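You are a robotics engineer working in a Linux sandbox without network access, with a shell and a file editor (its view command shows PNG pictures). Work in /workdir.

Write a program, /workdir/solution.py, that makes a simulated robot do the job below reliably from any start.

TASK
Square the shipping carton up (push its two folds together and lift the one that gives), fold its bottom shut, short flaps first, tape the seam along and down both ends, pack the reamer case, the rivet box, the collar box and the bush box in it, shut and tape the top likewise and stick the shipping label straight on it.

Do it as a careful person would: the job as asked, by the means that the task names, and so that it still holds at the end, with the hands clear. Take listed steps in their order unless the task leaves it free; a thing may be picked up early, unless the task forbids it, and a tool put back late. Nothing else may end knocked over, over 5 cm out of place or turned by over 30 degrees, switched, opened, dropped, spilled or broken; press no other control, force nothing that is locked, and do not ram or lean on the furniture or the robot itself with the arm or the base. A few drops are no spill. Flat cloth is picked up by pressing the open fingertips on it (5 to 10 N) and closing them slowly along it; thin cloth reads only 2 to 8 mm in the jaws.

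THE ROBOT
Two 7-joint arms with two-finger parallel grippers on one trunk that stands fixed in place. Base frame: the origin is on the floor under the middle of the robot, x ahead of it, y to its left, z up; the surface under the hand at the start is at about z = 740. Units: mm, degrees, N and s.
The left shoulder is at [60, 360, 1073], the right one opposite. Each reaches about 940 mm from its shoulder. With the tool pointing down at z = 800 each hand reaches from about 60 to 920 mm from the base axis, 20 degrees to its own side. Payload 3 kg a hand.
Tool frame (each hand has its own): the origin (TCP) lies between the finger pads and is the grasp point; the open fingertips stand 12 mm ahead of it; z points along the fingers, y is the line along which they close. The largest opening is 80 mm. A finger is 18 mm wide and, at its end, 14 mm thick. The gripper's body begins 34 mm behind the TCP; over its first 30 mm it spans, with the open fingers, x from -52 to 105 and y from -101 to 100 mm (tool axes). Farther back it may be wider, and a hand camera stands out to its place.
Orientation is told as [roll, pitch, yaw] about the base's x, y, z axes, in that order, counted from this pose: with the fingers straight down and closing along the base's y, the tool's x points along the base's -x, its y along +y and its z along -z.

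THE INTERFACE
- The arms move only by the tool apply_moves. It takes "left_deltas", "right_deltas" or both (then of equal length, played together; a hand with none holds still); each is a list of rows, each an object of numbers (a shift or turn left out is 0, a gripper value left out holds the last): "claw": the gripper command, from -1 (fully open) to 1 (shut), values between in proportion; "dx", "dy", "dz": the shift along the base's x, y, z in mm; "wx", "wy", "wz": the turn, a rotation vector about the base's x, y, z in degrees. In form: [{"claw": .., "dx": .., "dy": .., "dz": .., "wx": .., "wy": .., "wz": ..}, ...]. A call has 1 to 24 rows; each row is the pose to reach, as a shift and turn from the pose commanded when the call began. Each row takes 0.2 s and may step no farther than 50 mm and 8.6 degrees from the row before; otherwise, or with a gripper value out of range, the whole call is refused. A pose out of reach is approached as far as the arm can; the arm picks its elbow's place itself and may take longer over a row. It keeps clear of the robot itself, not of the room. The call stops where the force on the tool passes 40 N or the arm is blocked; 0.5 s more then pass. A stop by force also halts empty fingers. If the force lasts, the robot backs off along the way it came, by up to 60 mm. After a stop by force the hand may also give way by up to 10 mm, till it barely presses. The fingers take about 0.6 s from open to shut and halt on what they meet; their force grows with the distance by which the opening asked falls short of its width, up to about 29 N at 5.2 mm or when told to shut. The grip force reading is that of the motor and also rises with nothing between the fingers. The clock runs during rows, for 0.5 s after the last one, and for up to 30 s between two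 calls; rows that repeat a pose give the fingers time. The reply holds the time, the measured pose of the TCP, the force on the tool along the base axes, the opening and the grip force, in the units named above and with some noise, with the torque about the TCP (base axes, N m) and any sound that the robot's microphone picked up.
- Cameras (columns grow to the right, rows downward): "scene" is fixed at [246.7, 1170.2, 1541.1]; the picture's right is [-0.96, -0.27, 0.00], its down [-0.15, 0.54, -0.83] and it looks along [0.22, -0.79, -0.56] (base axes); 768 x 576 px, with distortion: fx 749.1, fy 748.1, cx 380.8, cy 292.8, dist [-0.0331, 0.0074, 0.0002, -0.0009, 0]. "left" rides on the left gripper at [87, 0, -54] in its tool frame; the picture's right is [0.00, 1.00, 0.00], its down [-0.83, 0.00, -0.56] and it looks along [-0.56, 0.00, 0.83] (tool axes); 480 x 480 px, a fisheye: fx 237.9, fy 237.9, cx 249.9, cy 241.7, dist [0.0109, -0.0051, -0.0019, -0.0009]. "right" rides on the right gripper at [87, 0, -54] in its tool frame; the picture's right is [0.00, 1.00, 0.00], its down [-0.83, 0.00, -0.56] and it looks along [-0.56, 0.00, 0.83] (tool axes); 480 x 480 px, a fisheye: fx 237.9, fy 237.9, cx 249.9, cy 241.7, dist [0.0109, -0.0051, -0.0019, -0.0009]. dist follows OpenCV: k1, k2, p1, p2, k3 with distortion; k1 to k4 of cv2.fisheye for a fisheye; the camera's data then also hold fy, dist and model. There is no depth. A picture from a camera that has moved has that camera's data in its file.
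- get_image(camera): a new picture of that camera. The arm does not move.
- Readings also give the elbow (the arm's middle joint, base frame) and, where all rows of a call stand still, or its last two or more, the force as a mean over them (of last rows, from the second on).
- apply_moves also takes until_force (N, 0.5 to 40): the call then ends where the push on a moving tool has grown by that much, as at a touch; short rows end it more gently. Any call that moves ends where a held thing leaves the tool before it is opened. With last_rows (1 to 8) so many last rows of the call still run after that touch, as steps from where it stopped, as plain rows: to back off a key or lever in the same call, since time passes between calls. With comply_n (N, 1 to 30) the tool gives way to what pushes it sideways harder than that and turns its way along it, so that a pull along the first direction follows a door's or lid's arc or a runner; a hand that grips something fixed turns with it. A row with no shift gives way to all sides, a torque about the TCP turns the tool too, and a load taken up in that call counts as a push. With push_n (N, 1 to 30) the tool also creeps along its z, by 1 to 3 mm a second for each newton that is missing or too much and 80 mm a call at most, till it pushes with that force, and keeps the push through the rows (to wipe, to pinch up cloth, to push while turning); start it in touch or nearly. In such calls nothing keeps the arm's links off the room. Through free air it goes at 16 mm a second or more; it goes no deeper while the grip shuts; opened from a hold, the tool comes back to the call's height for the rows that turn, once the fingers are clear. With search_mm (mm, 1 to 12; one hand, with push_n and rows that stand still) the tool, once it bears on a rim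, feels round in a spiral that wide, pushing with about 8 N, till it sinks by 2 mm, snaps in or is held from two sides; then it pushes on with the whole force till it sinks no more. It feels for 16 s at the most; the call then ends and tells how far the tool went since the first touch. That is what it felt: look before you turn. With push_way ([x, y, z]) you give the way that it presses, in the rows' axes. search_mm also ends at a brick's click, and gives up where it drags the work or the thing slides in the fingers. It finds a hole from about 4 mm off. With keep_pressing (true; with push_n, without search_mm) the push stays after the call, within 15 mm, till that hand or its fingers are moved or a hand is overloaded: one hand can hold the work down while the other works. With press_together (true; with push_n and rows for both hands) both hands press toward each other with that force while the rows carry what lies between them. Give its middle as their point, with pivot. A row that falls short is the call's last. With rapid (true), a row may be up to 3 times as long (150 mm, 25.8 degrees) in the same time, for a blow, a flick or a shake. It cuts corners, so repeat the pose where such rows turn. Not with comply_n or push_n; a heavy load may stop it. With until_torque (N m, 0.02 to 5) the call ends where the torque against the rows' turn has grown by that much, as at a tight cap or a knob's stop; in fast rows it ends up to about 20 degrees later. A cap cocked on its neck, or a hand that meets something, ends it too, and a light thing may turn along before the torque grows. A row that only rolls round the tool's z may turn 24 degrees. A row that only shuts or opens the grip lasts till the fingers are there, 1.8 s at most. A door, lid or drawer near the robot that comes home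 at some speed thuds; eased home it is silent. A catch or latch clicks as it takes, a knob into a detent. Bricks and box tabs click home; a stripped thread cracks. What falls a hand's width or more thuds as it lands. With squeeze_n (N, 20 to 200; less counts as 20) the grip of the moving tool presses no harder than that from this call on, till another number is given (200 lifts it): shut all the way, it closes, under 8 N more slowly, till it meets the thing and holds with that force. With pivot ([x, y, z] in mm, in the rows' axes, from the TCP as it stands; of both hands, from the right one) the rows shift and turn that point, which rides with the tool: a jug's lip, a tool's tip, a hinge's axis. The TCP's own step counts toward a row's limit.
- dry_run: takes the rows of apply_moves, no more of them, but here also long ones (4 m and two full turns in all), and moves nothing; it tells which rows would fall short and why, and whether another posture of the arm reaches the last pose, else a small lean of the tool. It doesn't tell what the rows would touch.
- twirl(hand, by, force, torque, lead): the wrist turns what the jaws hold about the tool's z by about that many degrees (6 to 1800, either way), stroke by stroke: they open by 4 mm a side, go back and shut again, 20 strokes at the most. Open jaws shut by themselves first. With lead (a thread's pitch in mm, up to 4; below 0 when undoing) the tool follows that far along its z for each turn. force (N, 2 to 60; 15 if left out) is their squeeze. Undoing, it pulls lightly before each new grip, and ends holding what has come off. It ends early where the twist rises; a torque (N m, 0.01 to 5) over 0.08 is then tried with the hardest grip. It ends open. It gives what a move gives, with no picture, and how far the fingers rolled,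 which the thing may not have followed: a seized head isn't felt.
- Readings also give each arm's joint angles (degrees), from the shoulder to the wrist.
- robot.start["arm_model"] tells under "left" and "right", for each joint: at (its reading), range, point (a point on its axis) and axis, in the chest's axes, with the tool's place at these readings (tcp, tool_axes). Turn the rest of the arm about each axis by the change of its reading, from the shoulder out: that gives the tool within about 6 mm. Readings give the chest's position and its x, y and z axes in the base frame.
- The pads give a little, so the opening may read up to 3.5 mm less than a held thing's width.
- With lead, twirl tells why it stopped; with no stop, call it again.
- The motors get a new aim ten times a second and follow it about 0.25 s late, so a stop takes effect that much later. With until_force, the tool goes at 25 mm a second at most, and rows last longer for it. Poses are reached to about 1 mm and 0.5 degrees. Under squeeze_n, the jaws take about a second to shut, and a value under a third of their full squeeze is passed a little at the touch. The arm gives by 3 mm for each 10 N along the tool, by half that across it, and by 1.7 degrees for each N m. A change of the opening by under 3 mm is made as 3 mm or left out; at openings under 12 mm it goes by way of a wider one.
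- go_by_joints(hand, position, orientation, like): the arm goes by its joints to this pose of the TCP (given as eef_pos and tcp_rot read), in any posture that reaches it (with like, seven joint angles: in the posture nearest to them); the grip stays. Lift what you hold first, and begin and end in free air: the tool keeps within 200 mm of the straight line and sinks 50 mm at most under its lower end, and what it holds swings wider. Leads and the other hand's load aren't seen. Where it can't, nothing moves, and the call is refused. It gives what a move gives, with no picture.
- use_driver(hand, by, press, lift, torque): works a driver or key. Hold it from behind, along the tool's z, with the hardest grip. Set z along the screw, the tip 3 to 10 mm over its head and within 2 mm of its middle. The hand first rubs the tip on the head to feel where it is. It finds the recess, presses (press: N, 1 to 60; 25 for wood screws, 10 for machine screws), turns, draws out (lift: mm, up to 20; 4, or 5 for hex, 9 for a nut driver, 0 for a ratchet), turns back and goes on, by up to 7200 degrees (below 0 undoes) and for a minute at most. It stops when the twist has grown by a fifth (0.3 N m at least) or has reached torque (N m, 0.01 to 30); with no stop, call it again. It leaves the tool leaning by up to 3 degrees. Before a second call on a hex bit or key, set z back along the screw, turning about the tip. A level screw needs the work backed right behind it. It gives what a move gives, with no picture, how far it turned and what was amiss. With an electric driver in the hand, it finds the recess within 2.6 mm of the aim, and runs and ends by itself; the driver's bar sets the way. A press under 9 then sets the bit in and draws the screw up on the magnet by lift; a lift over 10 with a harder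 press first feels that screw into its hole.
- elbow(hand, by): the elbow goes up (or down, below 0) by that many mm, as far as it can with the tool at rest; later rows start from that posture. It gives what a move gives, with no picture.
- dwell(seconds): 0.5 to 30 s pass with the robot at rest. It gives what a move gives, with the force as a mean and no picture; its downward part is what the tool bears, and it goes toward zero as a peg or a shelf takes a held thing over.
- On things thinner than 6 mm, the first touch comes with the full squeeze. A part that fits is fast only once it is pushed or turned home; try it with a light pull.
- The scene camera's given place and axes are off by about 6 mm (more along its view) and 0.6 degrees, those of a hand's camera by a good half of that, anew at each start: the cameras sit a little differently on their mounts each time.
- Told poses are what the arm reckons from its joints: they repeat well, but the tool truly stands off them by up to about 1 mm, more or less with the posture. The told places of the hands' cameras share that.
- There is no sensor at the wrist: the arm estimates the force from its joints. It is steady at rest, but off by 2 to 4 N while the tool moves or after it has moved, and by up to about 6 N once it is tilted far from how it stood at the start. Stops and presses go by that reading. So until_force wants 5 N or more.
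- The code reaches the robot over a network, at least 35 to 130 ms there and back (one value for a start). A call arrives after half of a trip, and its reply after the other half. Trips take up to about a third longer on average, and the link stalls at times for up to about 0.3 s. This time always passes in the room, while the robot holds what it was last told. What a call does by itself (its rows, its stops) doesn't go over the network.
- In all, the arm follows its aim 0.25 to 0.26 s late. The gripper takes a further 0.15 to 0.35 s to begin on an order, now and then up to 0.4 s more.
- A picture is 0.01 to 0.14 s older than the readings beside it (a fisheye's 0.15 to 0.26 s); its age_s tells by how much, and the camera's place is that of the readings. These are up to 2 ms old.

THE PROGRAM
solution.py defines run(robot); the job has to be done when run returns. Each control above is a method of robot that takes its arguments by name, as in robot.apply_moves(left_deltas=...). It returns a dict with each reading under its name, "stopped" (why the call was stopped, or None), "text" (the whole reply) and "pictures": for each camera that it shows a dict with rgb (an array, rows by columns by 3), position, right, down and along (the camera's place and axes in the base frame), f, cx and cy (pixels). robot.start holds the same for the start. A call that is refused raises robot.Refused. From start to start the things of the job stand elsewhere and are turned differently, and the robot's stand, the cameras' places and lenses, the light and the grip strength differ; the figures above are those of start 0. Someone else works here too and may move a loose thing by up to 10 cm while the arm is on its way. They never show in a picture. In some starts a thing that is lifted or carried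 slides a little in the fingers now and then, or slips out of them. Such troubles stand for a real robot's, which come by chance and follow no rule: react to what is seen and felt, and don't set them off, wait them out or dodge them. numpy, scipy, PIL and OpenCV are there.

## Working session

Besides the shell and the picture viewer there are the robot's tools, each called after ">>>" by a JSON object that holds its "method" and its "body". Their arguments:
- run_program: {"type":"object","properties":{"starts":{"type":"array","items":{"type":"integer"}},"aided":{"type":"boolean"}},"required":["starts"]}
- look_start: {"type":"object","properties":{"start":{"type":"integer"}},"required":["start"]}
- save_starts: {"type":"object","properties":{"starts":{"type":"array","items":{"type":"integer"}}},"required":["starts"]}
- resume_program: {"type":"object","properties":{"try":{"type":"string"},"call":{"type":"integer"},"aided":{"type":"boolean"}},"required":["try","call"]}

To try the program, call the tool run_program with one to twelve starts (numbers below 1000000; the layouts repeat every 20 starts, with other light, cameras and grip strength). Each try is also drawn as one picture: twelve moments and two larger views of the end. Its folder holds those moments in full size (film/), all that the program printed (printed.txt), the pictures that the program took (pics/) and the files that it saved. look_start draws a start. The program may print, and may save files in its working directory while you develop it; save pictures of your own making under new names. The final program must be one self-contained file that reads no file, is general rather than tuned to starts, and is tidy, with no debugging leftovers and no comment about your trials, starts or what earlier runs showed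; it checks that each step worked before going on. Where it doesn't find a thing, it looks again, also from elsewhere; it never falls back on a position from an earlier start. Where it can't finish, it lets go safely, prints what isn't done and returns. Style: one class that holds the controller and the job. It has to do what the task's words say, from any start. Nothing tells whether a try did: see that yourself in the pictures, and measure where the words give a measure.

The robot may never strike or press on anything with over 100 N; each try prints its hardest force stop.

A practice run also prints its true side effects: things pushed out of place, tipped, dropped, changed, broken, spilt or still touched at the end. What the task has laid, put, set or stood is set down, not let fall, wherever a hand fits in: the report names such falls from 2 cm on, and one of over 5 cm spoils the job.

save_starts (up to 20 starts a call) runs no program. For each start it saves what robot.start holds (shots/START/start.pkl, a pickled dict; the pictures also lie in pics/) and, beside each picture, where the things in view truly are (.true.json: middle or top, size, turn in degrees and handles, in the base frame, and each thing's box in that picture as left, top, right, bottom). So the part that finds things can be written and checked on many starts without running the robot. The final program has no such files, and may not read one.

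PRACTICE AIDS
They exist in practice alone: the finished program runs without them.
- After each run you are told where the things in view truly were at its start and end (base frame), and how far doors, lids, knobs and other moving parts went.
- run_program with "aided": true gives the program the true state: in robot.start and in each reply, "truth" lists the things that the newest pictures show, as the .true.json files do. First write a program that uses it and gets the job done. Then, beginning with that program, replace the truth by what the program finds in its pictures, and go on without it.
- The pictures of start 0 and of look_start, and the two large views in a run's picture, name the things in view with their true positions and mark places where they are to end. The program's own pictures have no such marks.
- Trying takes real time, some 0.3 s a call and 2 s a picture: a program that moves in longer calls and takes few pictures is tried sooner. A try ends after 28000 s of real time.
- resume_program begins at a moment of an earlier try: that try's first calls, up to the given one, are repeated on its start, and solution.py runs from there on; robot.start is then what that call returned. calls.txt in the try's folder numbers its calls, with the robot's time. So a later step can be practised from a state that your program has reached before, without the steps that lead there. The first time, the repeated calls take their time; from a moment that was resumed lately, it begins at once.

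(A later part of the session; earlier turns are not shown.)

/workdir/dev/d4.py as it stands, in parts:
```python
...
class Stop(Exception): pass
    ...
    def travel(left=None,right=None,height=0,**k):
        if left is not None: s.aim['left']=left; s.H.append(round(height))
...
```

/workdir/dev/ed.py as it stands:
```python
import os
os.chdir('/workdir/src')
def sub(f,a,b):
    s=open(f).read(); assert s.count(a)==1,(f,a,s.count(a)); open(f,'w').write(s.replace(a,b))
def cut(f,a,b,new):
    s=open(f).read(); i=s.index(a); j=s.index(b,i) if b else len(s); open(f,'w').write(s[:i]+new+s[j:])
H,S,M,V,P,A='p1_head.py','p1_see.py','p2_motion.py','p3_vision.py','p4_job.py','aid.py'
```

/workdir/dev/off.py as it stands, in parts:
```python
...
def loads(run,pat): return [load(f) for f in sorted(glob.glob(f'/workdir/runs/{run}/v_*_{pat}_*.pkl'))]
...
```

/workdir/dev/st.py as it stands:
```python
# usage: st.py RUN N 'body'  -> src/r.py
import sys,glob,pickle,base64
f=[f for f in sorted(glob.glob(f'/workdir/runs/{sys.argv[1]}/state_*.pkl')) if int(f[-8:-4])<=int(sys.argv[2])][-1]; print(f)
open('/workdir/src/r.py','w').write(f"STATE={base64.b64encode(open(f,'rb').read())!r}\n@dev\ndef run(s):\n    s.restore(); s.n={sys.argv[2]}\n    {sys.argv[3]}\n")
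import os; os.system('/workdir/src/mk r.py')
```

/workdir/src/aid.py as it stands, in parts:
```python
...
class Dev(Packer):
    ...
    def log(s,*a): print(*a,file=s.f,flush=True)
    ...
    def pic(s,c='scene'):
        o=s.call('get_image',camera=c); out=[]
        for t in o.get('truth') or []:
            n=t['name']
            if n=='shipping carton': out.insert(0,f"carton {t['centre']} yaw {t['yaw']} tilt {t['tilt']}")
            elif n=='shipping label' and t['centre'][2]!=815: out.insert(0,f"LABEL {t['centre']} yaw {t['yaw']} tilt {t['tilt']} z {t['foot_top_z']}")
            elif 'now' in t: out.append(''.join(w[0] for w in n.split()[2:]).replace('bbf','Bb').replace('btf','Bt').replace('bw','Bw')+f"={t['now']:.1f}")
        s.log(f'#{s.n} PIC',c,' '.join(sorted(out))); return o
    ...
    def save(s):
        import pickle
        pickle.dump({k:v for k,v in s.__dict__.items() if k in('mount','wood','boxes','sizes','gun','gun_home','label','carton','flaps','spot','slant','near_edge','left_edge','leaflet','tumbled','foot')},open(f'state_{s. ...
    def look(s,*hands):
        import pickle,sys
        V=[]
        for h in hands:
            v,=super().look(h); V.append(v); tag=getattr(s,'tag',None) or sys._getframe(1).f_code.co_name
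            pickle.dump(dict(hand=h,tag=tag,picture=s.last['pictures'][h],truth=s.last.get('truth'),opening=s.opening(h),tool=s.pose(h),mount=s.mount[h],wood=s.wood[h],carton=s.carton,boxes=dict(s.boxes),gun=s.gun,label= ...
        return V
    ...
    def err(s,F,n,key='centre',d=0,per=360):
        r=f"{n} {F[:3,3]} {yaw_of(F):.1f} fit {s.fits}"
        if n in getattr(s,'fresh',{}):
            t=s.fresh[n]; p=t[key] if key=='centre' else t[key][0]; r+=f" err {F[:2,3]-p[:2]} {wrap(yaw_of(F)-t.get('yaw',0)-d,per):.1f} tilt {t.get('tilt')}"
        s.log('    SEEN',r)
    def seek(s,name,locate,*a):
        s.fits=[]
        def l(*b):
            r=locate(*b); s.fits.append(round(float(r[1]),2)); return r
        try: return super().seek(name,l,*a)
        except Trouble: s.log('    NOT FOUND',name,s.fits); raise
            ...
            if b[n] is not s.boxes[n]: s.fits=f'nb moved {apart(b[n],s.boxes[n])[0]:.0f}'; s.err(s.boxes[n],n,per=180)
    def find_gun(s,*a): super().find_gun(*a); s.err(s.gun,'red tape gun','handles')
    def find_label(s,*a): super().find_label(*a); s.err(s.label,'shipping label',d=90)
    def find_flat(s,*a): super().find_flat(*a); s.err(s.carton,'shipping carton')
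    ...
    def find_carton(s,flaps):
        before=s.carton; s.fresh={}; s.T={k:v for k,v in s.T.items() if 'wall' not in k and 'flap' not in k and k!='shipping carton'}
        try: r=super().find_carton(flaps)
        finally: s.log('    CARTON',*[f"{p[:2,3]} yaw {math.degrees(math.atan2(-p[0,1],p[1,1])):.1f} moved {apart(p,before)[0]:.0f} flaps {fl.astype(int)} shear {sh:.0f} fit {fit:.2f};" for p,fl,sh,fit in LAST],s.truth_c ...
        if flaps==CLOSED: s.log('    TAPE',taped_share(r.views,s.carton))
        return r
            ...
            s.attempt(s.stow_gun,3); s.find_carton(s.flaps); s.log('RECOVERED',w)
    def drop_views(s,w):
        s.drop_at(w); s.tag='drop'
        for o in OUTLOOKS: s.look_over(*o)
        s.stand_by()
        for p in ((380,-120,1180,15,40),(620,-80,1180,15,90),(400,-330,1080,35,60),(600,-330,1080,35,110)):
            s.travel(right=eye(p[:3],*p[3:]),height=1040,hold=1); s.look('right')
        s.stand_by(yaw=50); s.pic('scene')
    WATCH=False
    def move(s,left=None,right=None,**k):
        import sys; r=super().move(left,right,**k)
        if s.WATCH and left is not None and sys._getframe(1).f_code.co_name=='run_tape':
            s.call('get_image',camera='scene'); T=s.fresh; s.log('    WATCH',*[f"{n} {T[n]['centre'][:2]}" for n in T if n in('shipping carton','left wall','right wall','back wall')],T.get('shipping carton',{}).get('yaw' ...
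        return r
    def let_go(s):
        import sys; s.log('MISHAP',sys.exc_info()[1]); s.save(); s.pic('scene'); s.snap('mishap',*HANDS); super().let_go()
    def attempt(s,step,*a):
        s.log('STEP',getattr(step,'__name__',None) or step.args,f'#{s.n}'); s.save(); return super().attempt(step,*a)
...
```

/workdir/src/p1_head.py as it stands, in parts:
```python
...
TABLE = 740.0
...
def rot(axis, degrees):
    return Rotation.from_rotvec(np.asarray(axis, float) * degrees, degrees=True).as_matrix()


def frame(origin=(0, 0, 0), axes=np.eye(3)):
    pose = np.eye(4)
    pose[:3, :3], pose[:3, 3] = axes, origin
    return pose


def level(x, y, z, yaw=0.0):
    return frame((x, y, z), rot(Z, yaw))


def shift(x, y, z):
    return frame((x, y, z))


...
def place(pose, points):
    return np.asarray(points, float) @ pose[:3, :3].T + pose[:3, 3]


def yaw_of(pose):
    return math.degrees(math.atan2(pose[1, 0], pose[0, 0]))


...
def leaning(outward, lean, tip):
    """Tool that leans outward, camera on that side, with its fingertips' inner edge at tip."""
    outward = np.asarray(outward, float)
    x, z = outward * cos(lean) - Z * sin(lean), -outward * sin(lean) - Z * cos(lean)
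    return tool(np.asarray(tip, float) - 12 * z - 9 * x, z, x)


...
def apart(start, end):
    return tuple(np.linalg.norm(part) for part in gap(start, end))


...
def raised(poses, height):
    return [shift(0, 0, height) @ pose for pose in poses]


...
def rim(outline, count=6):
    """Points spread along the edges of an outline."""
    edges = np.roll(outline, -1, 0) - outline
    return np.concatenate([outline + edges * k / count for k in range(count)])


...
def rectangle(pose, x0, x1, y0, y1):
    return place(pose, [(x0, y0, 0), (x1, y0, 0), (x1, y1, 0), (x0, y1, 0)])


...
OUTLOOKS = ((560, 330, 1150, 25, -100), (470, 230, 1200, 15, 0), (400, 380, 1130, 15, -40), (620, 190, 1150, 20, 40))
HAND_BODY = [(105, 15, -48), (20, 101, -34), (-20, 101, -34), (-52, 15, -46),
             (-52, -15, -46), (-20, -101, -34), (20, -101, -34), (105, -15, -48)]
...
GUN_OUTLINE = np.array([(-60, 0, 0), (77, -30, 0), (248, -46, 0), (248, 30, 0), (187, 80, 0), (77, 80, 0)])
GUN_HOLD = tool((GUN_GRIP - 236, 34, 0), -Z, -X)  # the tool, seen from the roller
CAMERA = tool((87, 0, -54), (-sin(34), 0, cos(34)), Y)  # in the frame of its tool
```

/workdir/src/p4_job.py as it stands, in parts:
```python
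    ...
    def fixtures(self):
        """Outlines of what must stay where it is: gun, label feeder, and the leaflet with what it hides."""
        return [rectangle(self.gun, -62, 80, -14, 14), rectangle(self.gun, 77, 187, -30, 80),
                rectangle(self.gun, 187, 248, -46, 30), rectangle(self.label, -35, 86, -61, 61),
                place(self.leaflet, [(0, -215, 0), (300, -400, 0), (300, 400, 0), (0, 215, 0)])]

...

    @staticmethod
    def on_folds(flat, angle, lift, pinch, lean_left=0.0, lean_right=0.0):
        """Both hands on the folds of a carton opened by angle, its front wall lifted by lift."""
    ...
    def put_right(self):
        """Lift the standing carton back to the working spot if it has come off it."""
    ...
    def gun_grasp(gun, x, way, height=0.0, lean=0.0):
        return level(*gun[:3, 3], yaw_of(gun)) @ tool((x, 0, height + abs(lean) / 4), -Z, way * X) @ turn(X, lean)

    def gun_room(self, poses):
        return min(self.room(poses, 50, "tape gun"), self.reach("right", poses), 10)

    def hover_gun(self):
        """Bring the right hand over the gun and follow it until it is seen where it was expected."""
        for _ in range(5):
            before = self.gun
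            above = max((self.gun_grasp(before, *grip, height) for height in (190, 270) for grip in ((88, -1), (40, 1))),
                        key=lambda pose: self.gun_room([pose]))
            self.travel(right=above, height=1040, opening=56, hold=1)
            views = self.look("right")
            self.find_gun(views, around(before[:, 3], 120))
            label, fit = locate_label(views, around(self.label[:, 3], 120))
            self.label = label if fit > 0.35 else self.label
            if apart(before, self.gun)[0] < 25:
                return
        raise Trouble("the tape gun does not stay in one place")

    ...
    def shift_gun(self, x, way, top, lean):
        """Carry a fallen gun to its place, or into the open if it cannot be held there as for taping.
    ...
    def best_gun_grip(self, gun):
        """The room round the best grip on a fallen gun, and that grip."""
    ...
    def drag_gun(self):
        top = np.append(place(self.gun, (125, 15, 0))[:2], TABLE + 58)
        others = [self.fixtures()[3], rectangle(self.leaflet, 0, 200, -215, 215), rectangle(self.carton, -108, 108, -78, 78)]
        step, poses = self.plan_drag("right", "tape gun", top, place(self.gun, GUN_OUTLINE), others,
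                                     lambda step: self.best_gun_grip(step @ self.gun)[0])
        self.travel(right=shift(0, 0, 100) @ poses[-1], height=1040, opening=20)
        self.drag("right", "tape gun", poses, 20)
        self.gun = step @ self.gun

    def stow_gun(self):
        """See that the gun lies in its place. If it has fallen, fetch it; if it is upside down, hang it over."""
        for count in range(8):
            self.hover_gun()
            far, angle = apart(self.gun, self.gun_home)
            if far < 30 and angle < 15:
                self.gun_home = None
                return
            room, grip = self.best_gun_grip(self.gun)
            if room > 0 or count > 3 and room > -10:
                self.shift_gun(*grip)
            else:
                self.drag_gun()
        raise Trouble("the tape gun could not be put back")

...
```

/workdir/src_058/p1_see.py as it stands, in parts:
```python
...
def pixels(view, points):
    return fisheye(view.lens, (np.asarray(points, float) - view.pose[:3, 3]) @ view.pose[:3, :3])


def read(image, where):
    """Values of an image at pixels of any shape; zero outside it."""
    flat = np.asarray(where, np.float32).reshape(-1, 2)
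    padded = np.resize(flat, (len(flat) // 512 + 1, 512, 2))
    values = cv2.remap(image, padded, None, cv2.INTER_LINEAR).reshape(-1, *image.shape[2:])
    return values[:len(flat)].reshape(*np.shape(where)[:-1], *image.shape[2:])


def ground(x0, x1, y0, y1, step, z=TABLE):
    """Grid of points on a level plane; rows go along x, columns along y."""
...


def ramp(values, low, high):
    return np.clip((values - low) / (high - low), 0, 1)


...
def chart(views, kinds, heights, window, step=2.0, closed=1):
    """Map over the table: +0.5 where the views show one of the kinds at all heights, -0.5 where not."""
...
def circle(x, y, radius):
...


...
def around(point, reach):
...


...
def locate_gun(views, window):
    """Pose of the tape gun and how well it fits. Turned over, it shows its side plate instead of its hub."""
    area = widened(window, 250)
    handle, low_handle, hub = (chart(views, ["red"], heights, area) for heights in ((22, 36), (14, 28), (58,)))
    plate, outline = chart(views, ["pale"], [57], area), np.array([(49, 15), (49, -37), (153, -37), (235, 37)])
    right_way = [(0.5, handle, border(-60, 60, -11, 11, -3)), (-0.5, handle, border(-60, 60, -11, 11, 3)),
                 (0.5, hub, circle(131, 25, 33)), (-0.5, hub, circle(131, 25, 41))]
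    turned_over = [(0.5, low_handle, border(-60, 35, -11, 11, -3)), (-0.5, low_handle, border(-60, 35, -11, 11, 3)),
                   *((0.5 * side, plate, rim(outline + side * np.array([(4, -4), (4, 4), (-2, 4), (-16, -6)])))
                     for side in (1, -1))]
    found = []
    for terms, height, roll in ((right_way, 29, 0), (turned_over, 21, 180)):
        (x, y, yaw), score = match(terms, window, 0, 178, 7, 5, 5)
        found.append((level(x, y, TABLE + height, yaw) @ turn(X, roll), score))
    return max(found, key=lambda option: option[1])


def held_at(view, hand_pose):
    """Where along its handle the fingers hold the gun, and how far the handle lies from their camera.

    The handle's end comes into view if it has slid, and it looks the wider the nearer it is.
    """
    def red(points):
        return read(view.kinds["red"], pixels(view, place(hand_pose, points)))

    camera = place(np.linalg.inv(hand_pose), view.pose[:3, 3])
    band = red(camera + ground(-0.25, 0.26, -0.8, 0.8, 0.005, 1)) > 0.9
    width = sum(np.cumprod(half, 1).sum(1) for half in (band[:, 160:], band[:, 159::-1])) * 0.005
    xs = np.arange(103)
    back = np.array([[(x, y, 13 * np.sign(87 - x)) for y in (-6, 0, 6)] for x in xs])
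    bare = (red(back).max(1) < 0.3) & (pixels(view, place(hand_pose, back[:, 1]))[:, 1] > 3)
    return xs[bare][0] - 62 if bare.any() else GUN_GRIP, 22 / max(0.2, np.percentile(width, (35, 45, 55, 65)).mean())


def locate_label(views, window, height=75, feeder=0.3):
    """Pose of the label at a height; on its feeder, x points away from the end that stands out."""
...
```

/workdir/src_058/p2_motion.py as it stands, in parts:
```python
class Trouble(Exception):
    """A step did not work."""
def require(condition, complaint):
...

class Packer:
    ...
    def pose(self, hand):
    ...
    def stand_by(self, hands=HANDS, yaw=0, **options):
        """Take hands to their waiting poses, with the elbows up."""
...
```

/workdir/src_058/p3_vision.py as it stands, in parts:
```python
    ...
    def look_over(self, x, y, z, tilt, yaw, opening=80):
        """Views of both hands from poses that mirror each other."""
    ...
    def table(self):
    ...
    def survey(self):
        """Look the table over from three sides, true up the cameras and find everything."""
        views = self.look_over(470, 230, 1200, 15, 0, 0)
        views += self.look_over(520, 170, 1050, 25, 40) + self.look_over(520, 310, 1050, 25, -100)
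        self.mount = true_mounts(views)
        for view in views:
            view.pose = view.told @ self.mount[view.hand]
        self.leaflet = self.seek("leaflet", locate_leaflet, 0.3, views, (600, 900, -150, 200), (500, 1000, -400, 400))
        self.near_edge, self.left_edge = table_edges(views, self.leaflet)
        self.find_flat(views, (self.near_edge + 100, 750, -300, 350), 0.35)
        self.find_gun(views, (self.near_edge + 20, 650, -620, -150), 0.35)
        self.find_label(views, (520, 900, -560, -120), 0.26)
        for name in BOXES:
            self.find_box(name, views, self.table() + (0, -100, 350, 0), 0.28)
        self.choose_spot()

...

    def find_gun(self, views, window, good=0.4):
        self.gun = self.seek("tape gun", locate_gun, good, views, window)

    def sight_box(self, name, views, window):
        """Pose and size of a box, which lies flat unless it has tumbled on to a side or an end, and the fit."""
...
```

View /tmp/a.png

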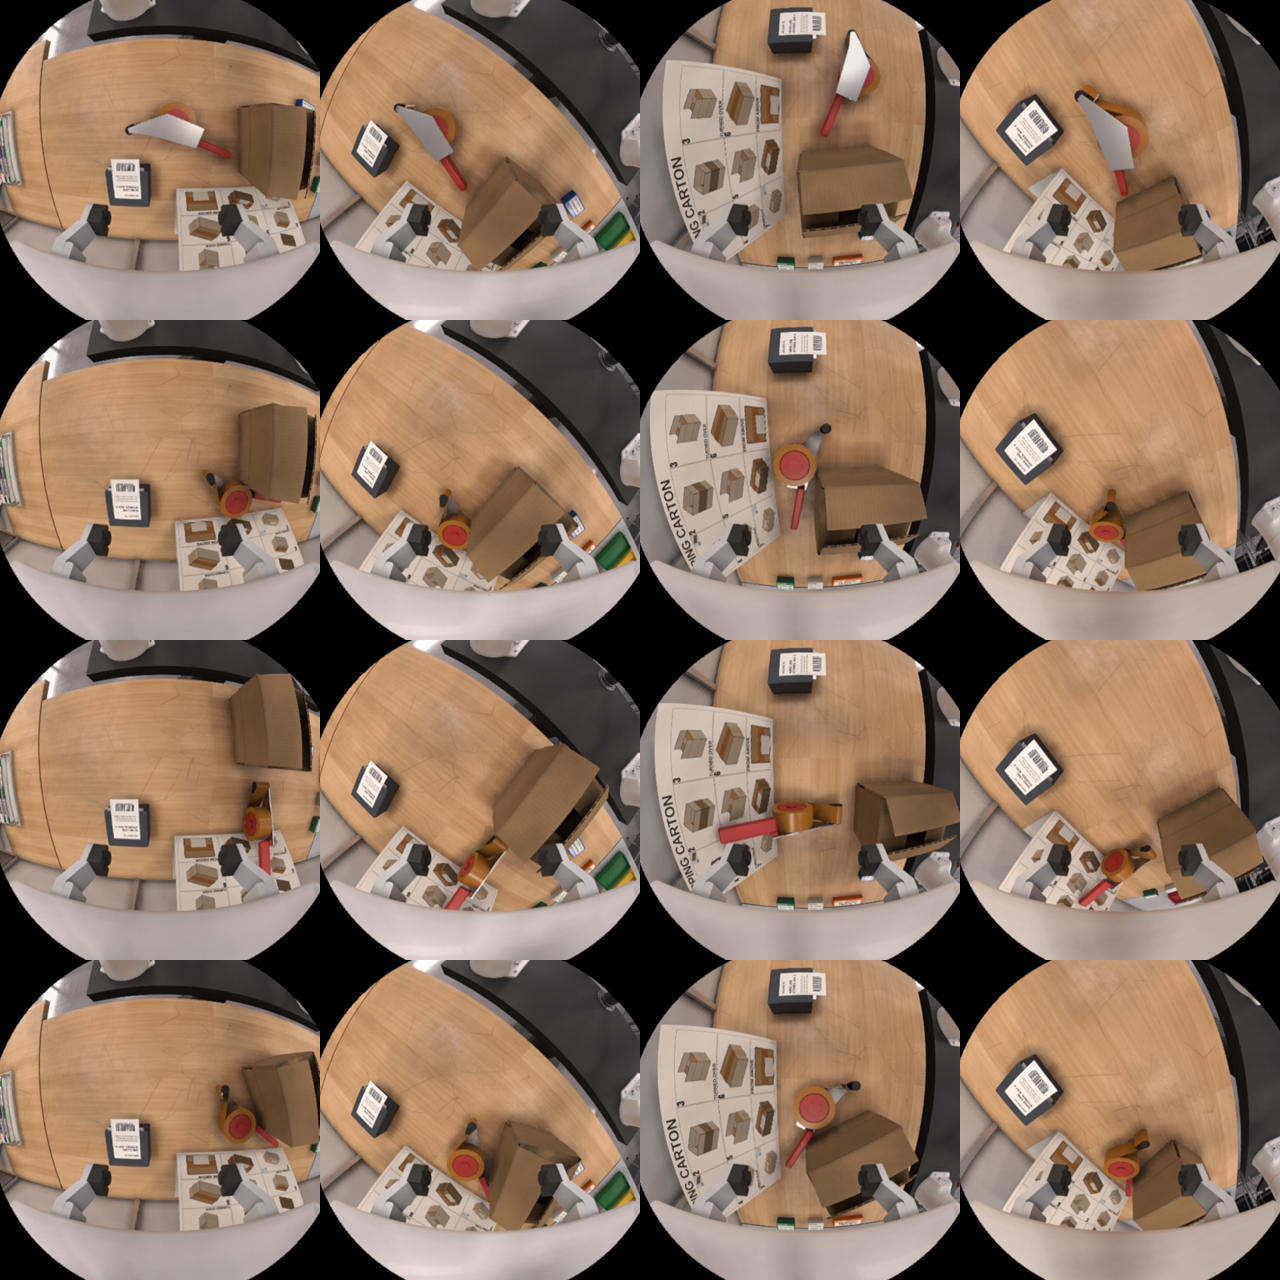

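```bash
cd /workdir/dev; sed -n '/^def locate_carton/,/^def taped_share/p' ../src/p1_see.py; grep -h "SEEN red" ../runs/05[1-8]*/log.txt | grep -o "fit \[[0-9.]*" | cut -c6- | sort -n | awk '{a[NR]=$1} END{print NR,a[1],a[2],a[3],a[4],a[5],a[6],a[8],a[10],a[int(NR/2)],a[NR]}'; python3 - <<'E'
from off import *
ims=[]
for r,k in (('063',5),('064',5),('065',5),('065',0)):
    v=[v for v in loads(r+'_start23','drop') if v.hand=='right'][k]
    a=np.dstack([v.kinds['red'],v.kinds['orange'],v.kinds['pale']*.6])*255
    ims.append(np.vstack([v.rgb[60:400,80:400],a[60:400,80:400]]))
Image.fromarray(np.hstack(ims).astype(np.uint8)).save('/tmp/a.png')
E
```

```text
def locate_carton(views, guess, foot, expected, reach=110):
    """Pose, flap angles and shear of the squared carton, and how well its edges show."""
    pose, flaps, shear, still = guess, np.array(expected, float), 0.0, np.zeros((1, 3))

    def score(blur, chosen=slice(None), spacing=12):
        return edge_score(views, blur, place(pose, carton_panels(foot, flaps, shear)), chosen, spacing)

    for blur, far, turned, step in ((3, reach, 4 + reach / 5, 7), (1.5, 8, 3, 2), (0.8, 3, 1.5, 1)):
        (x, y, yaw), fit = search(score(blur, spacing=8 * blur), (0, 0, 0), (far, far, turned), (step, step, step / 2), 3)
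        pose = frame(pose[:3, 3] + (x, y, 0), rot(Z, yaw) @ pose[:3, :3])
        if blur < 1:
            break
        for index in range(4):
            options = expected[index] + np.arange(-24, 25, 3) if blur > 2 else np.arange(-90, 93, 2)
            scores = []
            for flaps[index] in options:
                scores.append(score(blur, [4 + index])(still)[0])
            flaps[index] = options[np.argmax(scores - 0.2 * ramp(np.abs(options - expected[index]), 10, 35))]
        options = shear + np.arange(-4, 5) * blur / 1.5
        scores = []
        for shear in options:
            scores.append(score(blur)(still)[0])
        shear = options[np.argmax(scores)]
    return pose, flaps, shear, fit


def taped_share(views, carton):
106 0.18 0.62 0.64 0.64 0.65 0.66 0.67 0.67 0.72 0.74
```

View /tmp/a.png

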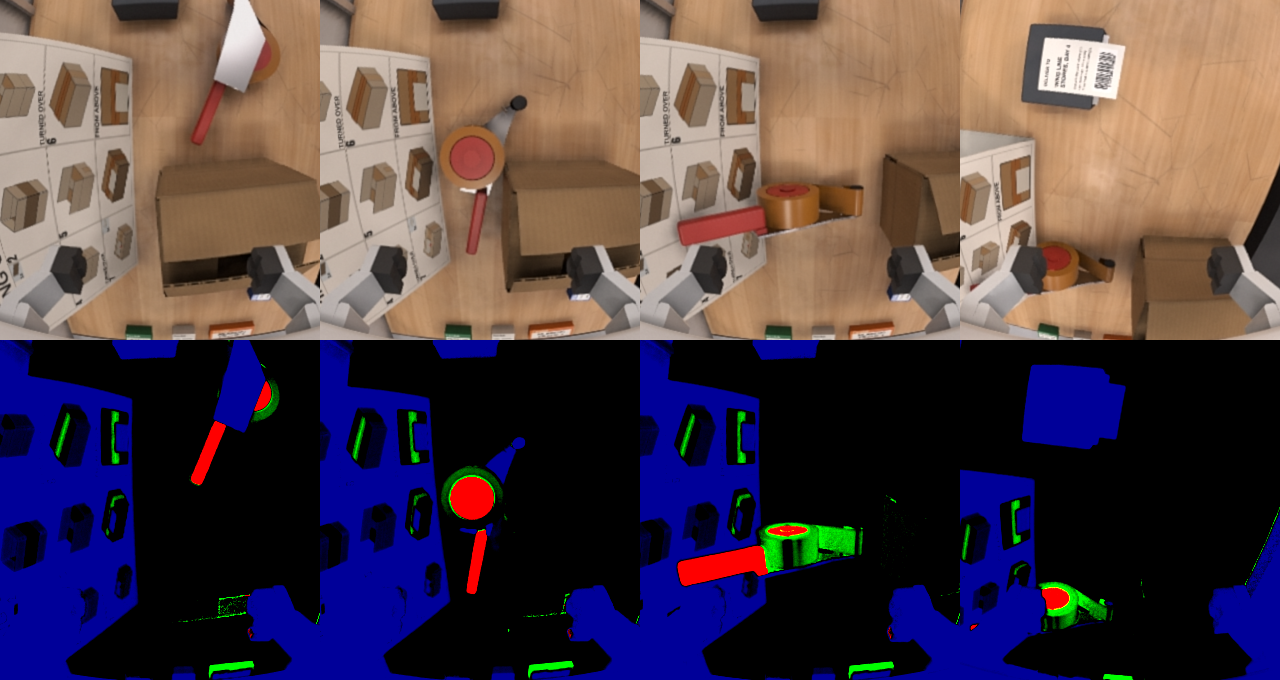

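```bash
cd /workdir/dev; cat > e65.py <<'E'
from ed import *
sub(S,"def held_at(view, hand_pose):",'''def locate_tilted_gun(views, window):
    """Pose of the tape gun however it has come to rest, and how well it fits."""
    def at(height, pattern):
        return np.insert(pattern, 2, height, 1)

    axis, plate = np.outer(np.arange(-54, 31, 14), X), PLATE * (1, -1)
    beside = np.concatenate([axis[::2] + off for off in (24 * Y, -24 * Y, 32 * Z, -32 * Z)] + [np.outer((-70, -80), X)])
    terms = [(1, "red", axis, 0), (-0.7, "red", beside, 0),
             (1, "red", at(29, circle(131, 25, 28)[::3]), 1), (-1, "red", at(29, circle(131, 25, 47)[::3]), 1),
             *((0.5 * side, "pale", at(-29, rim(plate + side * PLATE_EDGE * (2, -2), 2)), -1) for side in (1, -1))]

    def score(origins, axes):
        total = 0
        for view, (weight, kind, pattern, face) in itertools.product(views, terms):
            where = pixels(view, origins[:, None] + np.einsum("nij,kj->nki", axes, pattern))
            facing = ramp(face * ((view.pose[:3, 3] - origins) * axes[:, :, 2]).sum(1), 30, 80) if face else 1
            total += weight * facing * (read(view.kinds[kind], where) * read(view.seen, where)).mean(1)
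        return total / len(views) - ramp(TABLE - origins[:, 2] - axes[:, 2] @ (131, 25, 0), -20, 0)

    space = np.concatenate([ground(*window, 10, z).reshape(-1, 3) for z in np.arange(15, 300, 10) + TABLE])
    redness = sum(read(view.kinds["red"] * view.seen, pixels(view, space)) for view in views)
    chance = np.random.default_rng(0)
    origins = np.repeat(space[np.argsort(-redness)[:300]], 40, 0)
    axes = Rotation.random(len(origins), random_state=chance).as_matrix()
    for spread in np.geomspace(16, 1.5, 14):
        best = np.repeat(np.argsort(-score(origins, axes))[:round(6 * spread)], round(400 / spread))
        steps = chance.normal(0, spread, (len(best), 6)) * chance.random((len(best), 1))
        origins = origins[best] + steps[:, :3]
        axes = axes[best] @ Rotation.from_rotvec(steps[:, 3:] * (5, 1, 1), degrees=True).as_matrix()
    scores = score(origins, axes)
    return frame(origins[scores.argmax()], axes[scores.argmax()]), scores.max()


def held_at(view, hand_pose):''')
sub(S,"""    plate, outline = chart(views, ["pale"], [57], area), np.array([(49, 15), (49, -37), (153, -37), (235, 37)])
""","""    plate = chart(views, ["pale"], [57], area)
""")
sub(S,"""                   *((0.5 * side, plate, rim(outline + side * np.array([(4, -4), (4, 4), (-2, 4), (-16, -6)])))
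                     for side in (1, -1))]""","""                   *((0.5 * side, plate, rim(PLATE + side * PLATE_EDGE)) for side in (1, -1))]""")
sub(H,"GUN_HOLD =","""PLATE = np.array([(49, 15), (49, -37), (153, -37), (235, 37)])  # the gun's side plate, seen from outside
PLATE_EDGE = np.array([(4, -4), (4, 4), (-2, 4), (-16, -6)])  # steps inward from its corners
GUN_HOLD =""")
E
python3 e65.py; cat > g8.py <<'E'
from off import *
C=[(r,[v for v in loads(r+'_start23','drop')][:8]) for r in ('063','064','065','066')]
C.append(('062',loads('062_start23','look_over')[:8]))
for r,V in C:
    T=[v.T['red tape gun'] for v in V if 'red tape gun' in v.T][-1]
    t=time.time(); p,f=locate_tilted_gun(V,(212,819,-650,350)); t=time.time()-t
    q,g=locate_gun(V,(212,819,-650,350))
    print(r,p[:3,3]-T['handles'][0],place(p,(93.5,17,0))-T['centre'],'z',p[:3,2],'tilt',T['tilt'],f'{f:.2f} {t:.1f}s | flat {g:.2f}',q[:3,3]-T['handles'][0],q[2,2])
E
python3 g8.py
```

```text
063 [-0.87 -8.93 22.98] [  4.77 -11.91   7.03] z [ 0.48 -0.15 -0.86] tilt 176 0.88 2.3s | flat 0.55 [-1.02 -2.89  0.  ] -1.0Traceback (most recent call last):
  File "/workdir/dev/g8.py", line 5, in <module>
    T=[v.T['red tape gun'] for v in V if 'red tape gun' in v.T][-1]
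      ~~~~~~~~~~~~~~~~~~~~~~~~~~~~~~~~~~~~~~~~~~~~~~~~~~~~~~~~~^^^^
IndexError: list index out of range
```

```bash
cd /workdir/dev; cat > g8.py <<'E'
from off import *
C=[(r,[v for i,v in enumerate(loads(r+'_start23','drop')) if i in (0,1,2,3,9,11)]) for r in ('063','064','065','066')]
C.append(('062',loads('062_start23','look_over')[:6]))
for r,V in C:
    T=[v.T['red tape gun'] for v in V if 'red tape gun' in v.T][-1]
    t=time.time(); p,f=locate_tilted_gun(V,(212,819,-650,350)); t=time.time()-t
    q,g=locate_gun(V,(212,819,-650,350))
    print(r,p[:3,3]-T['handles'][0],place(p,(93.5,17,0))-T['centre'],'z',p[:3,2],'tilt',T['tilt'],f'{f:.2f} {t:.1f}s | flat {g:.2f}',q[:3,3]-T['handles'][0],q[2,2],'none',round(locate_tilted_gun(V,(212,819,-650,-420))[1],2),round(locate_tilted_gun(V,(212,819,300,600))[1],2))
E
python3 g8.py
```

```text
063 [ 3.66 -5.59 21.75] [ 5.54 -6.55  6.13] z [ 0.29 -0.05 -0.96] tilt 176 1.13 1.8s | flat 0.60 [-1.02 -1.95  0.  ] -1.0 none 0.23 0.43
064 [7.95 3.89 2.97] [ 5.9   4.04 -2.55] z [ 0.16 -0.06  0.99] tilt 0 1.49 1.8s | flat 0.58 [1.85 1.07 0.  ] 1.0 none 0.22 0.5
065 [2.4  1.88 3.84] [0.38 3.75 5.7 ] z [ 0.03 -1.   -0.05] tilt 90 0.97 1.8s | flat 0.27 [  18.83 -375.41 -126.  ] -1.0000000000000002 none 0.19 0.52
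066 [-2.65  5.06  7.21] [3.13 3.48 1.56] z [ 0.1  -0.09  0.99] tilt 0 1.40 1.7s | flat 0.52 [0.68 0.63 0.  ] 1.0000000000000002 none 0.21 0.44
062 [  8.34 -29.03  40.75] [  9.49 109.84  99.22] z [-0.77  0.63 -0.12] tilt 90 0.50 1.7s | flat 0.26 [ 335.8  -278.41  -11.  ] -1.0 none 0.23 0.6
```

```bash
cd /workdir/dev; python3 - <<'E'
from off import *
V=loads('062_start23','look_over')[:8]+loads('062_start23','mishap')[2:4]
p,f=locate_tilted_gun(V[:8],(212,819,-650,250)); print(p,f)
ims=[]
for v in V:
    im=v.rgb.copy(); im[v.kinds['red']>.5]=(255,0,0); im[v.seen<.5]//=2
    for q in pixels(v,place(p,[(-54,0,0),(30,0,0),(131,25,29)])): cv2.circle(im,tuple(np.int32(q)),3,(0,255,0),-1)
    ims.append(cv2.resize(im,(320,320)))
Image.fromarray(np.vstack([np.hstack(ims[0:8:2]),np.hstack(ims[1:8:2])])).save('/tmp/a.png')
E
```

```text
[[  0.41  -0.66  -0.63 450.56]
 [ -0.36   0.52  -0.78 -83.49]
 [  0.84   0.54  -0.02 802.18]
 [  0.     0.     0.     1.  ]] 0.47017550468444824
```

View /tmp/a.png

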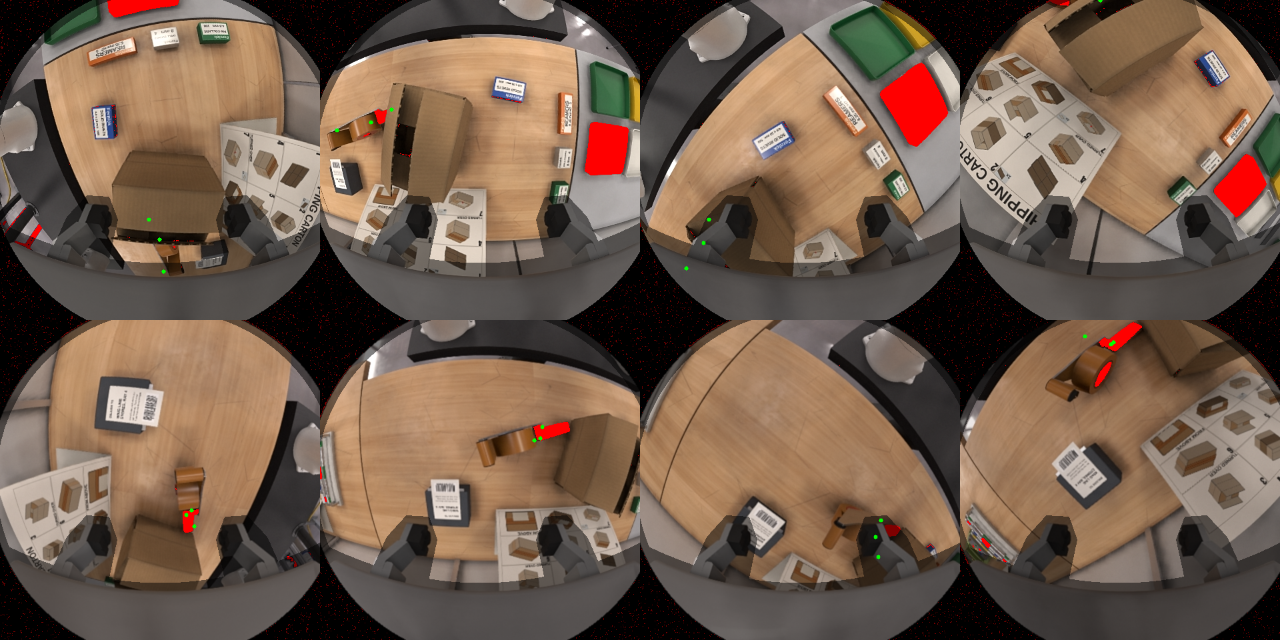

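```bash
cd /workdir/dev; cat > e66.py <<'E'
from ed import *
cut(S,"def locate_tilted_gun","def held_at",'''def locate_tilted_gun(views, window):
    """Pose of the tape gun however it has come to rest on the table, and how well it fits."""
    def ring(radius, z):
        return np.insert(circle(131, 25, radius)[::3], 2, z, 1)

    axis = np.outer(np.arange(-54, 31, 14), X)
    beside = np.concatenate([axis[::2] + off for off in (24 * Y, -24 * Y, 32 * Z, -32 * Z)] + [np.outer((-70, -80), X)])
    plates = {side: np.insert(rim((PLATE + 2 * side * PLATE_EDGE) * (1, -1), 2), 2, -29, 1) for side in (1, -1)}
    terms = [(1, "red", axis, 0), (-0.7, "red", beside, 0), (1, "orange", ring(46, 0), 0),
             (1, "red", ring(28, 29), 1), (-1, "red", ring(47, 29), 1),
             (0.5, "pale", plates[1], -1), (-0.5, "pale", plates[-1], -1)]  # the last figure tells which side shows it
    hull = np.concatenate([ring(55, 29), ring(55, -29), [(-60, 0, 0), (245, -44, 25), (245, -44, -25)]])

    def score(origins, axes):
        total = 0
        for view, (weight, kind, pattern, side) in itertools.product(views, terms):
            where = pixels(view, origins[:, None] + np.einsum("nij,kj->nki", axes, pattern))
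            facing = ramp(side * ((view.pose[:3, 3] - origins) * axes[:, :, 2]).sum(1), 30, 80) if side else 1
            total += weight * facing * (read(view.kinds[kind], where) * read(view.seen, where)).mean(1)
        return total / len(views) - np.abs(origins[:, 2] + (axes[:, 2] @ hull.T).min(1) - TABLE) / 100

    space = np.concatenate([ground(*window, 10, TABLE + height).reshape(-1, 3) for height in range(15, 260, 10)])
    redness = sum(read(view.kinds["red"] * view.seen, pixels(view, space)) for view in views)
    chance = np.random.default_rng(0)
    origins = np.repeat(space[np.argsort(-redness)[:500]], 60, 0)
    axes = Rotation.random(len(origins), random_state=chance).as_matrix()
    for spread in np.geomspace(14, 1.5, 14):
        best = np.repeat(np.argsort(-score(origins, axes))[:round(spread ** 2)], round(4000 / spread ** 2))
        steps = chance.normal(0, spread, (len(best), 6)) * chance.random((len(best), 1))
        origins = origins[best] + steps[:, :3]
        axes = axes[best] @ Rotation.from_rotvec(steps[:, 3:] * (5, 1, 1), degrees=True).as_matrix()
    scores = score(origins, axes)
    return frame(origins[scores.argmax()], axes[scores.argmax()]), scores.max()


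''')
E
python3 e66.py; sed -i 's/(212,819,-650,350)/(212,819,-650,230)/g; s/look_over.)\[:6\]/look_over'"'"')[:8]/' g8.py; python3 g8.py
```

```text
063 [ 3.8  -9.27 14.58] [-0.95 -6.62  6.94] z [ 0.07 -0.03 -1.  ] tilt 176 1.15 3.8s | flat 0.60 [-1.02 -2.02  0.  ] -1.0 none 0.15 0.45
064 [8.15 3.32 3.16] [6.72 3.31 1.61] z [-0.01 -0.02  1.  ] tilt 0 1.76 3.8s | flat 0.58 [1.85 1.18 0.  ] 1.0 none 0.14 0.49
065 [ 2.16  3.71 -1.39] [0.33 5.05 0.26] z [ 0.07 -0.99 -0.09] tilt 90 1.31 3.7s | flat 0.27 [  18.83 -374.66 -126.  ] -0.9999999999999999 none 0.17 0.56
066 [ 3.08 -0.23  4.4 ] [ 4.55 -0.52  3.44] z [-0.06  0.01  1.  ] tilt 0 1.72 3.7s | flat 0.52 [0.5  0.65 0.  ] 0.9999999999999998 none 0.16 0.41
062 [-9.47 -1.31 -0.35] [-5.88 -0.5  -1.38] z [ 0.94  0.33 -0.07] tilt 90 0.81 4.8s | flat 0.25 [ 334.23 -277.77  -11.  ] -0.9999999999999998 none 0.14 0.54
```

```bash
cd /workdir/dev; cat > e67.py <<'E'
from ed import *
cut(P,"    def hover_gun(self):","    @staticmethod\n    def gun_swing",'''    def search_gun(self):
        """Look all round the carton for a gun that has fallen."""
        views, window = [], np.append(self.table()[:3], self.carton[1, 3] + 170)
        for outlooks in (GUN_OUTLOOKS, OUTLOOKS):
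            views += [view for outlook in outlooks for view in self.look_over(*outlook)]
            gun, fit = locate_tilted_gun(views, window)
            if fit > 0.6:
                break
        require(fit > 0.45, "the tape gun cannot be found")
        self.gun = gun

    def hover_gun(self):
        """Follow the gun with the right hand until it is seen where it was expected. True if it lies flat."""
        searched = False
        for _ in range(6):
            before = self.gun
            above = max((self.gun_grasp(before, *grip, height) for height in (190, 270) for grip in ((88, -1), (40, 1))),
                        key=lambda pose: self.gun_room([pose]))
            self.travel(right=above, height=1040, opening=56, hold=1)
            views = self.look("right")
            gun, fit = locate_gun(views, around(before[:, 3], 120))
            label, label_fit = locate_label(views, around(self.label[:, 3], 120))
            self.label = label if label_fit > 0.35 else self.label
            far, angle = apart(before, gun)
            if fit > 0.5 or fit > 0.3 and far < 20 and angle < 12:
                self.gun = gun
                if far < 25:
                    return True
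            elif not searched:
                self.search_gun()
                searched = True
            elif far:
                return False
            if abs(self.gun[2, 2]) < 0.9:
                return False
        raise Trouble("the tape gun does not stay in one place")

'''.replace("            elif far:\n","            else:\n"))
sub(P,"""        top = np.append(place(self.gun, (125, 15, 0))[:2], TABLE + 58)
        others = [self.fixtures()[3], rectangle(self.leaflet, 0, 200, -215, 215), rectangle(self.carton, -108, 108, -78, 78)]
""","""        top = place(self.gun, (125, 15, 0)) + 32 * Z
        others = [self.fixtures()[3], rectangle(self.leaflet, 10, 200, -215, 215), rectangle(self.carton, -80, 80, -50, 50)]
""")
sub(P,"    def stow_gun(self):",'''    def topple_gun(self):
        """Push a gun that stands on the rim of its roll over, on to its side plate."""
        top, handle = place(self.gun, (131, 25, 0)) + 38 * Z, place(self.gun, np.outer((-60, -20, 20), X))
        over = self.gun[:3, 2] * (-1, -1, 0)

        def room(poses):
            x, y, z = np.concatenate([place(np.linalg.inv(pose), handle) for pose in poses]).T
            return min(self.gun_room(poses + raised(poses, 60)), np.max([np.abs(x - 26) - 98, np.abs(y) - 120, z + 15], 0).min())

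        poses = max(([leaning(rot(Z, angle) @ X, lean, top + step * over) @ shift(9, 0, 0) for step in (-58, -10, 35)]
                     for lean in (0, 20, 40) for angle in range(0, 360, 30)), key=room)
        require(room(poses) > -25, "there is no room to get at the tape gun")
        self.travel(right=shift(0, 0, 50) @ poses[0], height=1040, opening=0)
        require(not self.move(right=poses[0], mm=5, until_force=10), "the fingers missed the tape gun")
        self.move(right=poses[1:], mm=6, hold=1)
        self.move(right=shift(0, 0, 150) @ poses[-1])
        self.gun = level(*(self.gun[:2, 3] + 70 * over[:2]), TABLE + 29, yaw_of(self.gun))

    def stow_gun(self):''')
cut(P,"        for count in range(8):\n            self.hover_gun()","""        raise Trouble("the tape gun could not be put back")""","""        for count in range(9):
            flat = self.hover_gun()
            far, angle = apart(self.gun, self.gun_home)
            if flat and far < 30 and angle < 15:
                self.gun_home = None
                return
            room, grip = self.best_gun_grip(self.gun)
            if abs(self.gun[2, 2]) < 0.6:
                self.topple_gun()
            elif flat and room > (0 if count < 4 else -10):
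                self.shift_gun(*grip)
            else:
                self.drag_gun()
""")
sub(P,"""        self.hover_gun()
        self.gun_home = self.gun
""","""        require(self.hover_gun(), "the tape gun does not lie flat")
        self.gun_home = self.gun
""")
sub(H,"HAND_BODY =","GUN_OUTLOOKS = ((650, 230, 1180, 15, -90), (380, 230, 1180, 15, -40), (470, 230, 1200, 15, 0))\nHAND_BODY =")
sub(V,"""    def find_gun(self, views, window, good=0.4):
        self.gun = self.seek("tape gun", locate_gun, good, views, window)

""","")
sub(V,"""self.find_gun(views, (self.near_edge + 20, 650, -620, -150), 0.35)""","""self.gun = self.seek("tape gun", locate_gun, 0.45, views, (self.near_edge + 20, 650, -620, -150))""")
sub(A,"""    def find_gun(s,*a): super().find_gun(*a); s.err(s.gun,'red tape gun','handles')
""","""    def hover_gun(s):
        r=super().hover_gun(); s.fits=(GF[:],r); GF.clear(); s.err(s.gun,'red tape gun','handles'); return r
    def search_gun(s):
        try: super().search_gun()
        finally: s.fits=('SEARCH',GF[:],s.gun[:3,2].round(2).tolist()); GF.clear(); s.err(s.gun,'red tape gun','handles')
""")
sub(A,"LAST=[]\n","""LAST=[]; GF=[]
def noting(f):
    def g(*a):
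        r=f(*a); GF.append(round(float(r[1]),2)); return r
    return g
locate_gun,locate_tilted_gun=noting(locate_gun),noting(locate_tilted_gun)
""")
sub(A,"    WATCH=False\n","""    def recover(s):
        s.gun_home=s.gun
        try: s.find_carton(s.flaps)
        except Trouble as e: s.log('EARLY',e)
        s.stand_by(yaw=50); s.attempt(s.stow_gun,3); s.find_carton(s.flaps); s.put_right(); s.log('RECOVERED'); s.pic('scene')
    WATCH=False
""")
E
python3 e67.py; tail -1 ../runs/065_start23/calls.txt; tail -1 ../runs/064_start23/calls.txt;  tail -1 ../runs/066_start23/calls.txt; python3 st.py 058_start23 121 "s.recover()"
```

```text
169 348.8 s get_image
169 348.1 s get_image
169 347.8 s get_image
/workdir/runs/058_start23/state_0121.pkl
```

>>> {"method": "resume_program", "body": {"try": "065_start23", "call": 168, "aided": true}}

```text
start 23: the program ran to its end; ended at 437 s after 69 calls; force stops 0; side effects: none; picture: runs/067_start23/film.png
truly, at the start (base frame, mm): shipping carton middle [402.0, 20.0, 742.0], turned -90.0 degrees; reamer case middle [592.0, 120.0, 752.0], turned 67.0 degrees; shipping carton inside top [357.0, 20.0, 818.0], turned -90.0 degrees; rivet box middle [389.0, 286.0, 758.0], turned -100.0 degrees; collar box middle [243.0, 345.0, 758.0], turned -82.0 degrees; bush box middle [592.0, 274.0, 757.0], turned 96.0 degrees; shipping label middle [627.0, -335.0, 815.0], turned -90.0 degrees; shipping carton back top flap middle [491.0, -130.0, 751.0], turned to 0.0 degrees (shut 90.0, open 0.0); shipping carton back wall middle [402.0, -130.0, 751.0], turned to 178.0 degrees (shut 90.0, open 0.0); shipping carton front top flap middle [491.0, 20.0, 742.0], turned to 0.0 degrees (shut 90.0, open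 0.0); shipping carton left top flap middle [487.0, 50.0, 748.0], turned to 0.0 degrees (shut 90.0, open 0.0); shipping carton back bottom flap middle [313.0, -130.0, 751.0], turned to 0.0 degrees (shut 90.0, open 0.0); shipping carton left wall middle [402.0, 50.0, 748.0], turned to 2.0 degrees (shut 90.0, open 0.0); label feeder middle [653.0, -335.0, 777.0], turned -90.0 degrees; leaflet middle [781.0, 15.0, 873.0], turned -90.0 degrees; shipping carton front bottom flap middle [313.0, 20.0, 742.0], turned to 0.0 degrees (shut 90.0, open 0.0)
truly, at the end (base frame, mm): shipping carton middle [356.0, 131.0, 866.0], turned -172.0 degrees; reamer case middle [444.0, 461.0, 752.0], turned -180.0 degrees; shipping carton inside top [366.0, 54.0, 911.0], turned -172.0 degrees; rivet box middle [389.0, 286.0, 758.0], turned -100.0 degrees; collar box middle [697.0, 465.0, 758.0], turned 180.0 degrees; bush box middle [578.0, 461.0, 757.0], turned 180.0 degrees; shipping label middle [627.0, -335.0, 815.0], turned -90.0 degrees; shipping carton front bottom flap middle [360.0, 101.0, 941.0], turned to 51.7 degrees (shut 90.0, open 0.0); label feeder middle [653.0, -335.0, 777.0], turned -90.0 degrees; shipping carton back bottom flap middle [367.0, 7.0, 942.0], turned to 50.2 degrees (shut 90.0, open 0.0); shipping carton back wall middle [371.0, -22.0, 866.0], turned to 92.2 degrees (shut 90.0, open 0.0); shipping carton left bottom flap middle [431.0, 64.0, 914.0], turned to 88.6 degrees (shut 90.0, open 0.0); shipping carton left wall middle [469.0, 68.0, 866.0], turned to 87.8 degrees (shut 90.0, open 0.0); shipping carton front top flap middle [356.0, 130.0, 778.0], turned to 1.4 degrees (shut 90.0, open 0.0); shipping carton back top flap middle [371.0, -22.0,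 778.0], turned to 0.6 degrees (shut 90.0, open 0.0); shipping carton right bottom flap middle [295.0, 44.0, 914.0], turned to 88.6 degrees (shut 90.0, open 0.0)
truly, parts that move: shipping carton back top flap turns from 90 (shut) to 0 (open) degrees: 0 at the start, 0 to 0.6 on the way, 0.6 at the end; shipping carton back wall turns from 90 (shut) to 0 (open) degrees: 178 at the start, 92.2 to 178 on the way, 92.2 at the end; shipping carton front top flap turns from 90 (shut) to 0 (open) degrees: 0 at the start, 0 to 2 on the way, 1.4 at the end; shipping carton left top flap turns from 90 (shut) to 0 (open) degrees: 0 at the start, 0 to 1.3 on the way, 1.3 at the end; shipping carton back bottom flap turns from 90 (shut) to 0 (open) degrees: 0 at the start, 0 to 50.5 on the way, 50.2 at the end; shipping carton left wall turns from 90 (shut) to 0 (open) degrees: 2 at the start, 2 to 87.8 on the way, 87.8 at the end; shipping carton front bottom flap turns from 90 (shut) to 0 (open) degrees: 0 at the start, 0 to 52 on the way, 51.7 at the end; shipping carton right bottom flap turns from 90 (shut) to 0 (open) degrees: 88.6 at the start, 88.6 to 88.6 on the way, 88.6 at the end
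Trouble: there is no room to get at the tape gun
Trouble: the carton cannot be found
Trouble: the carton cannot be found
```

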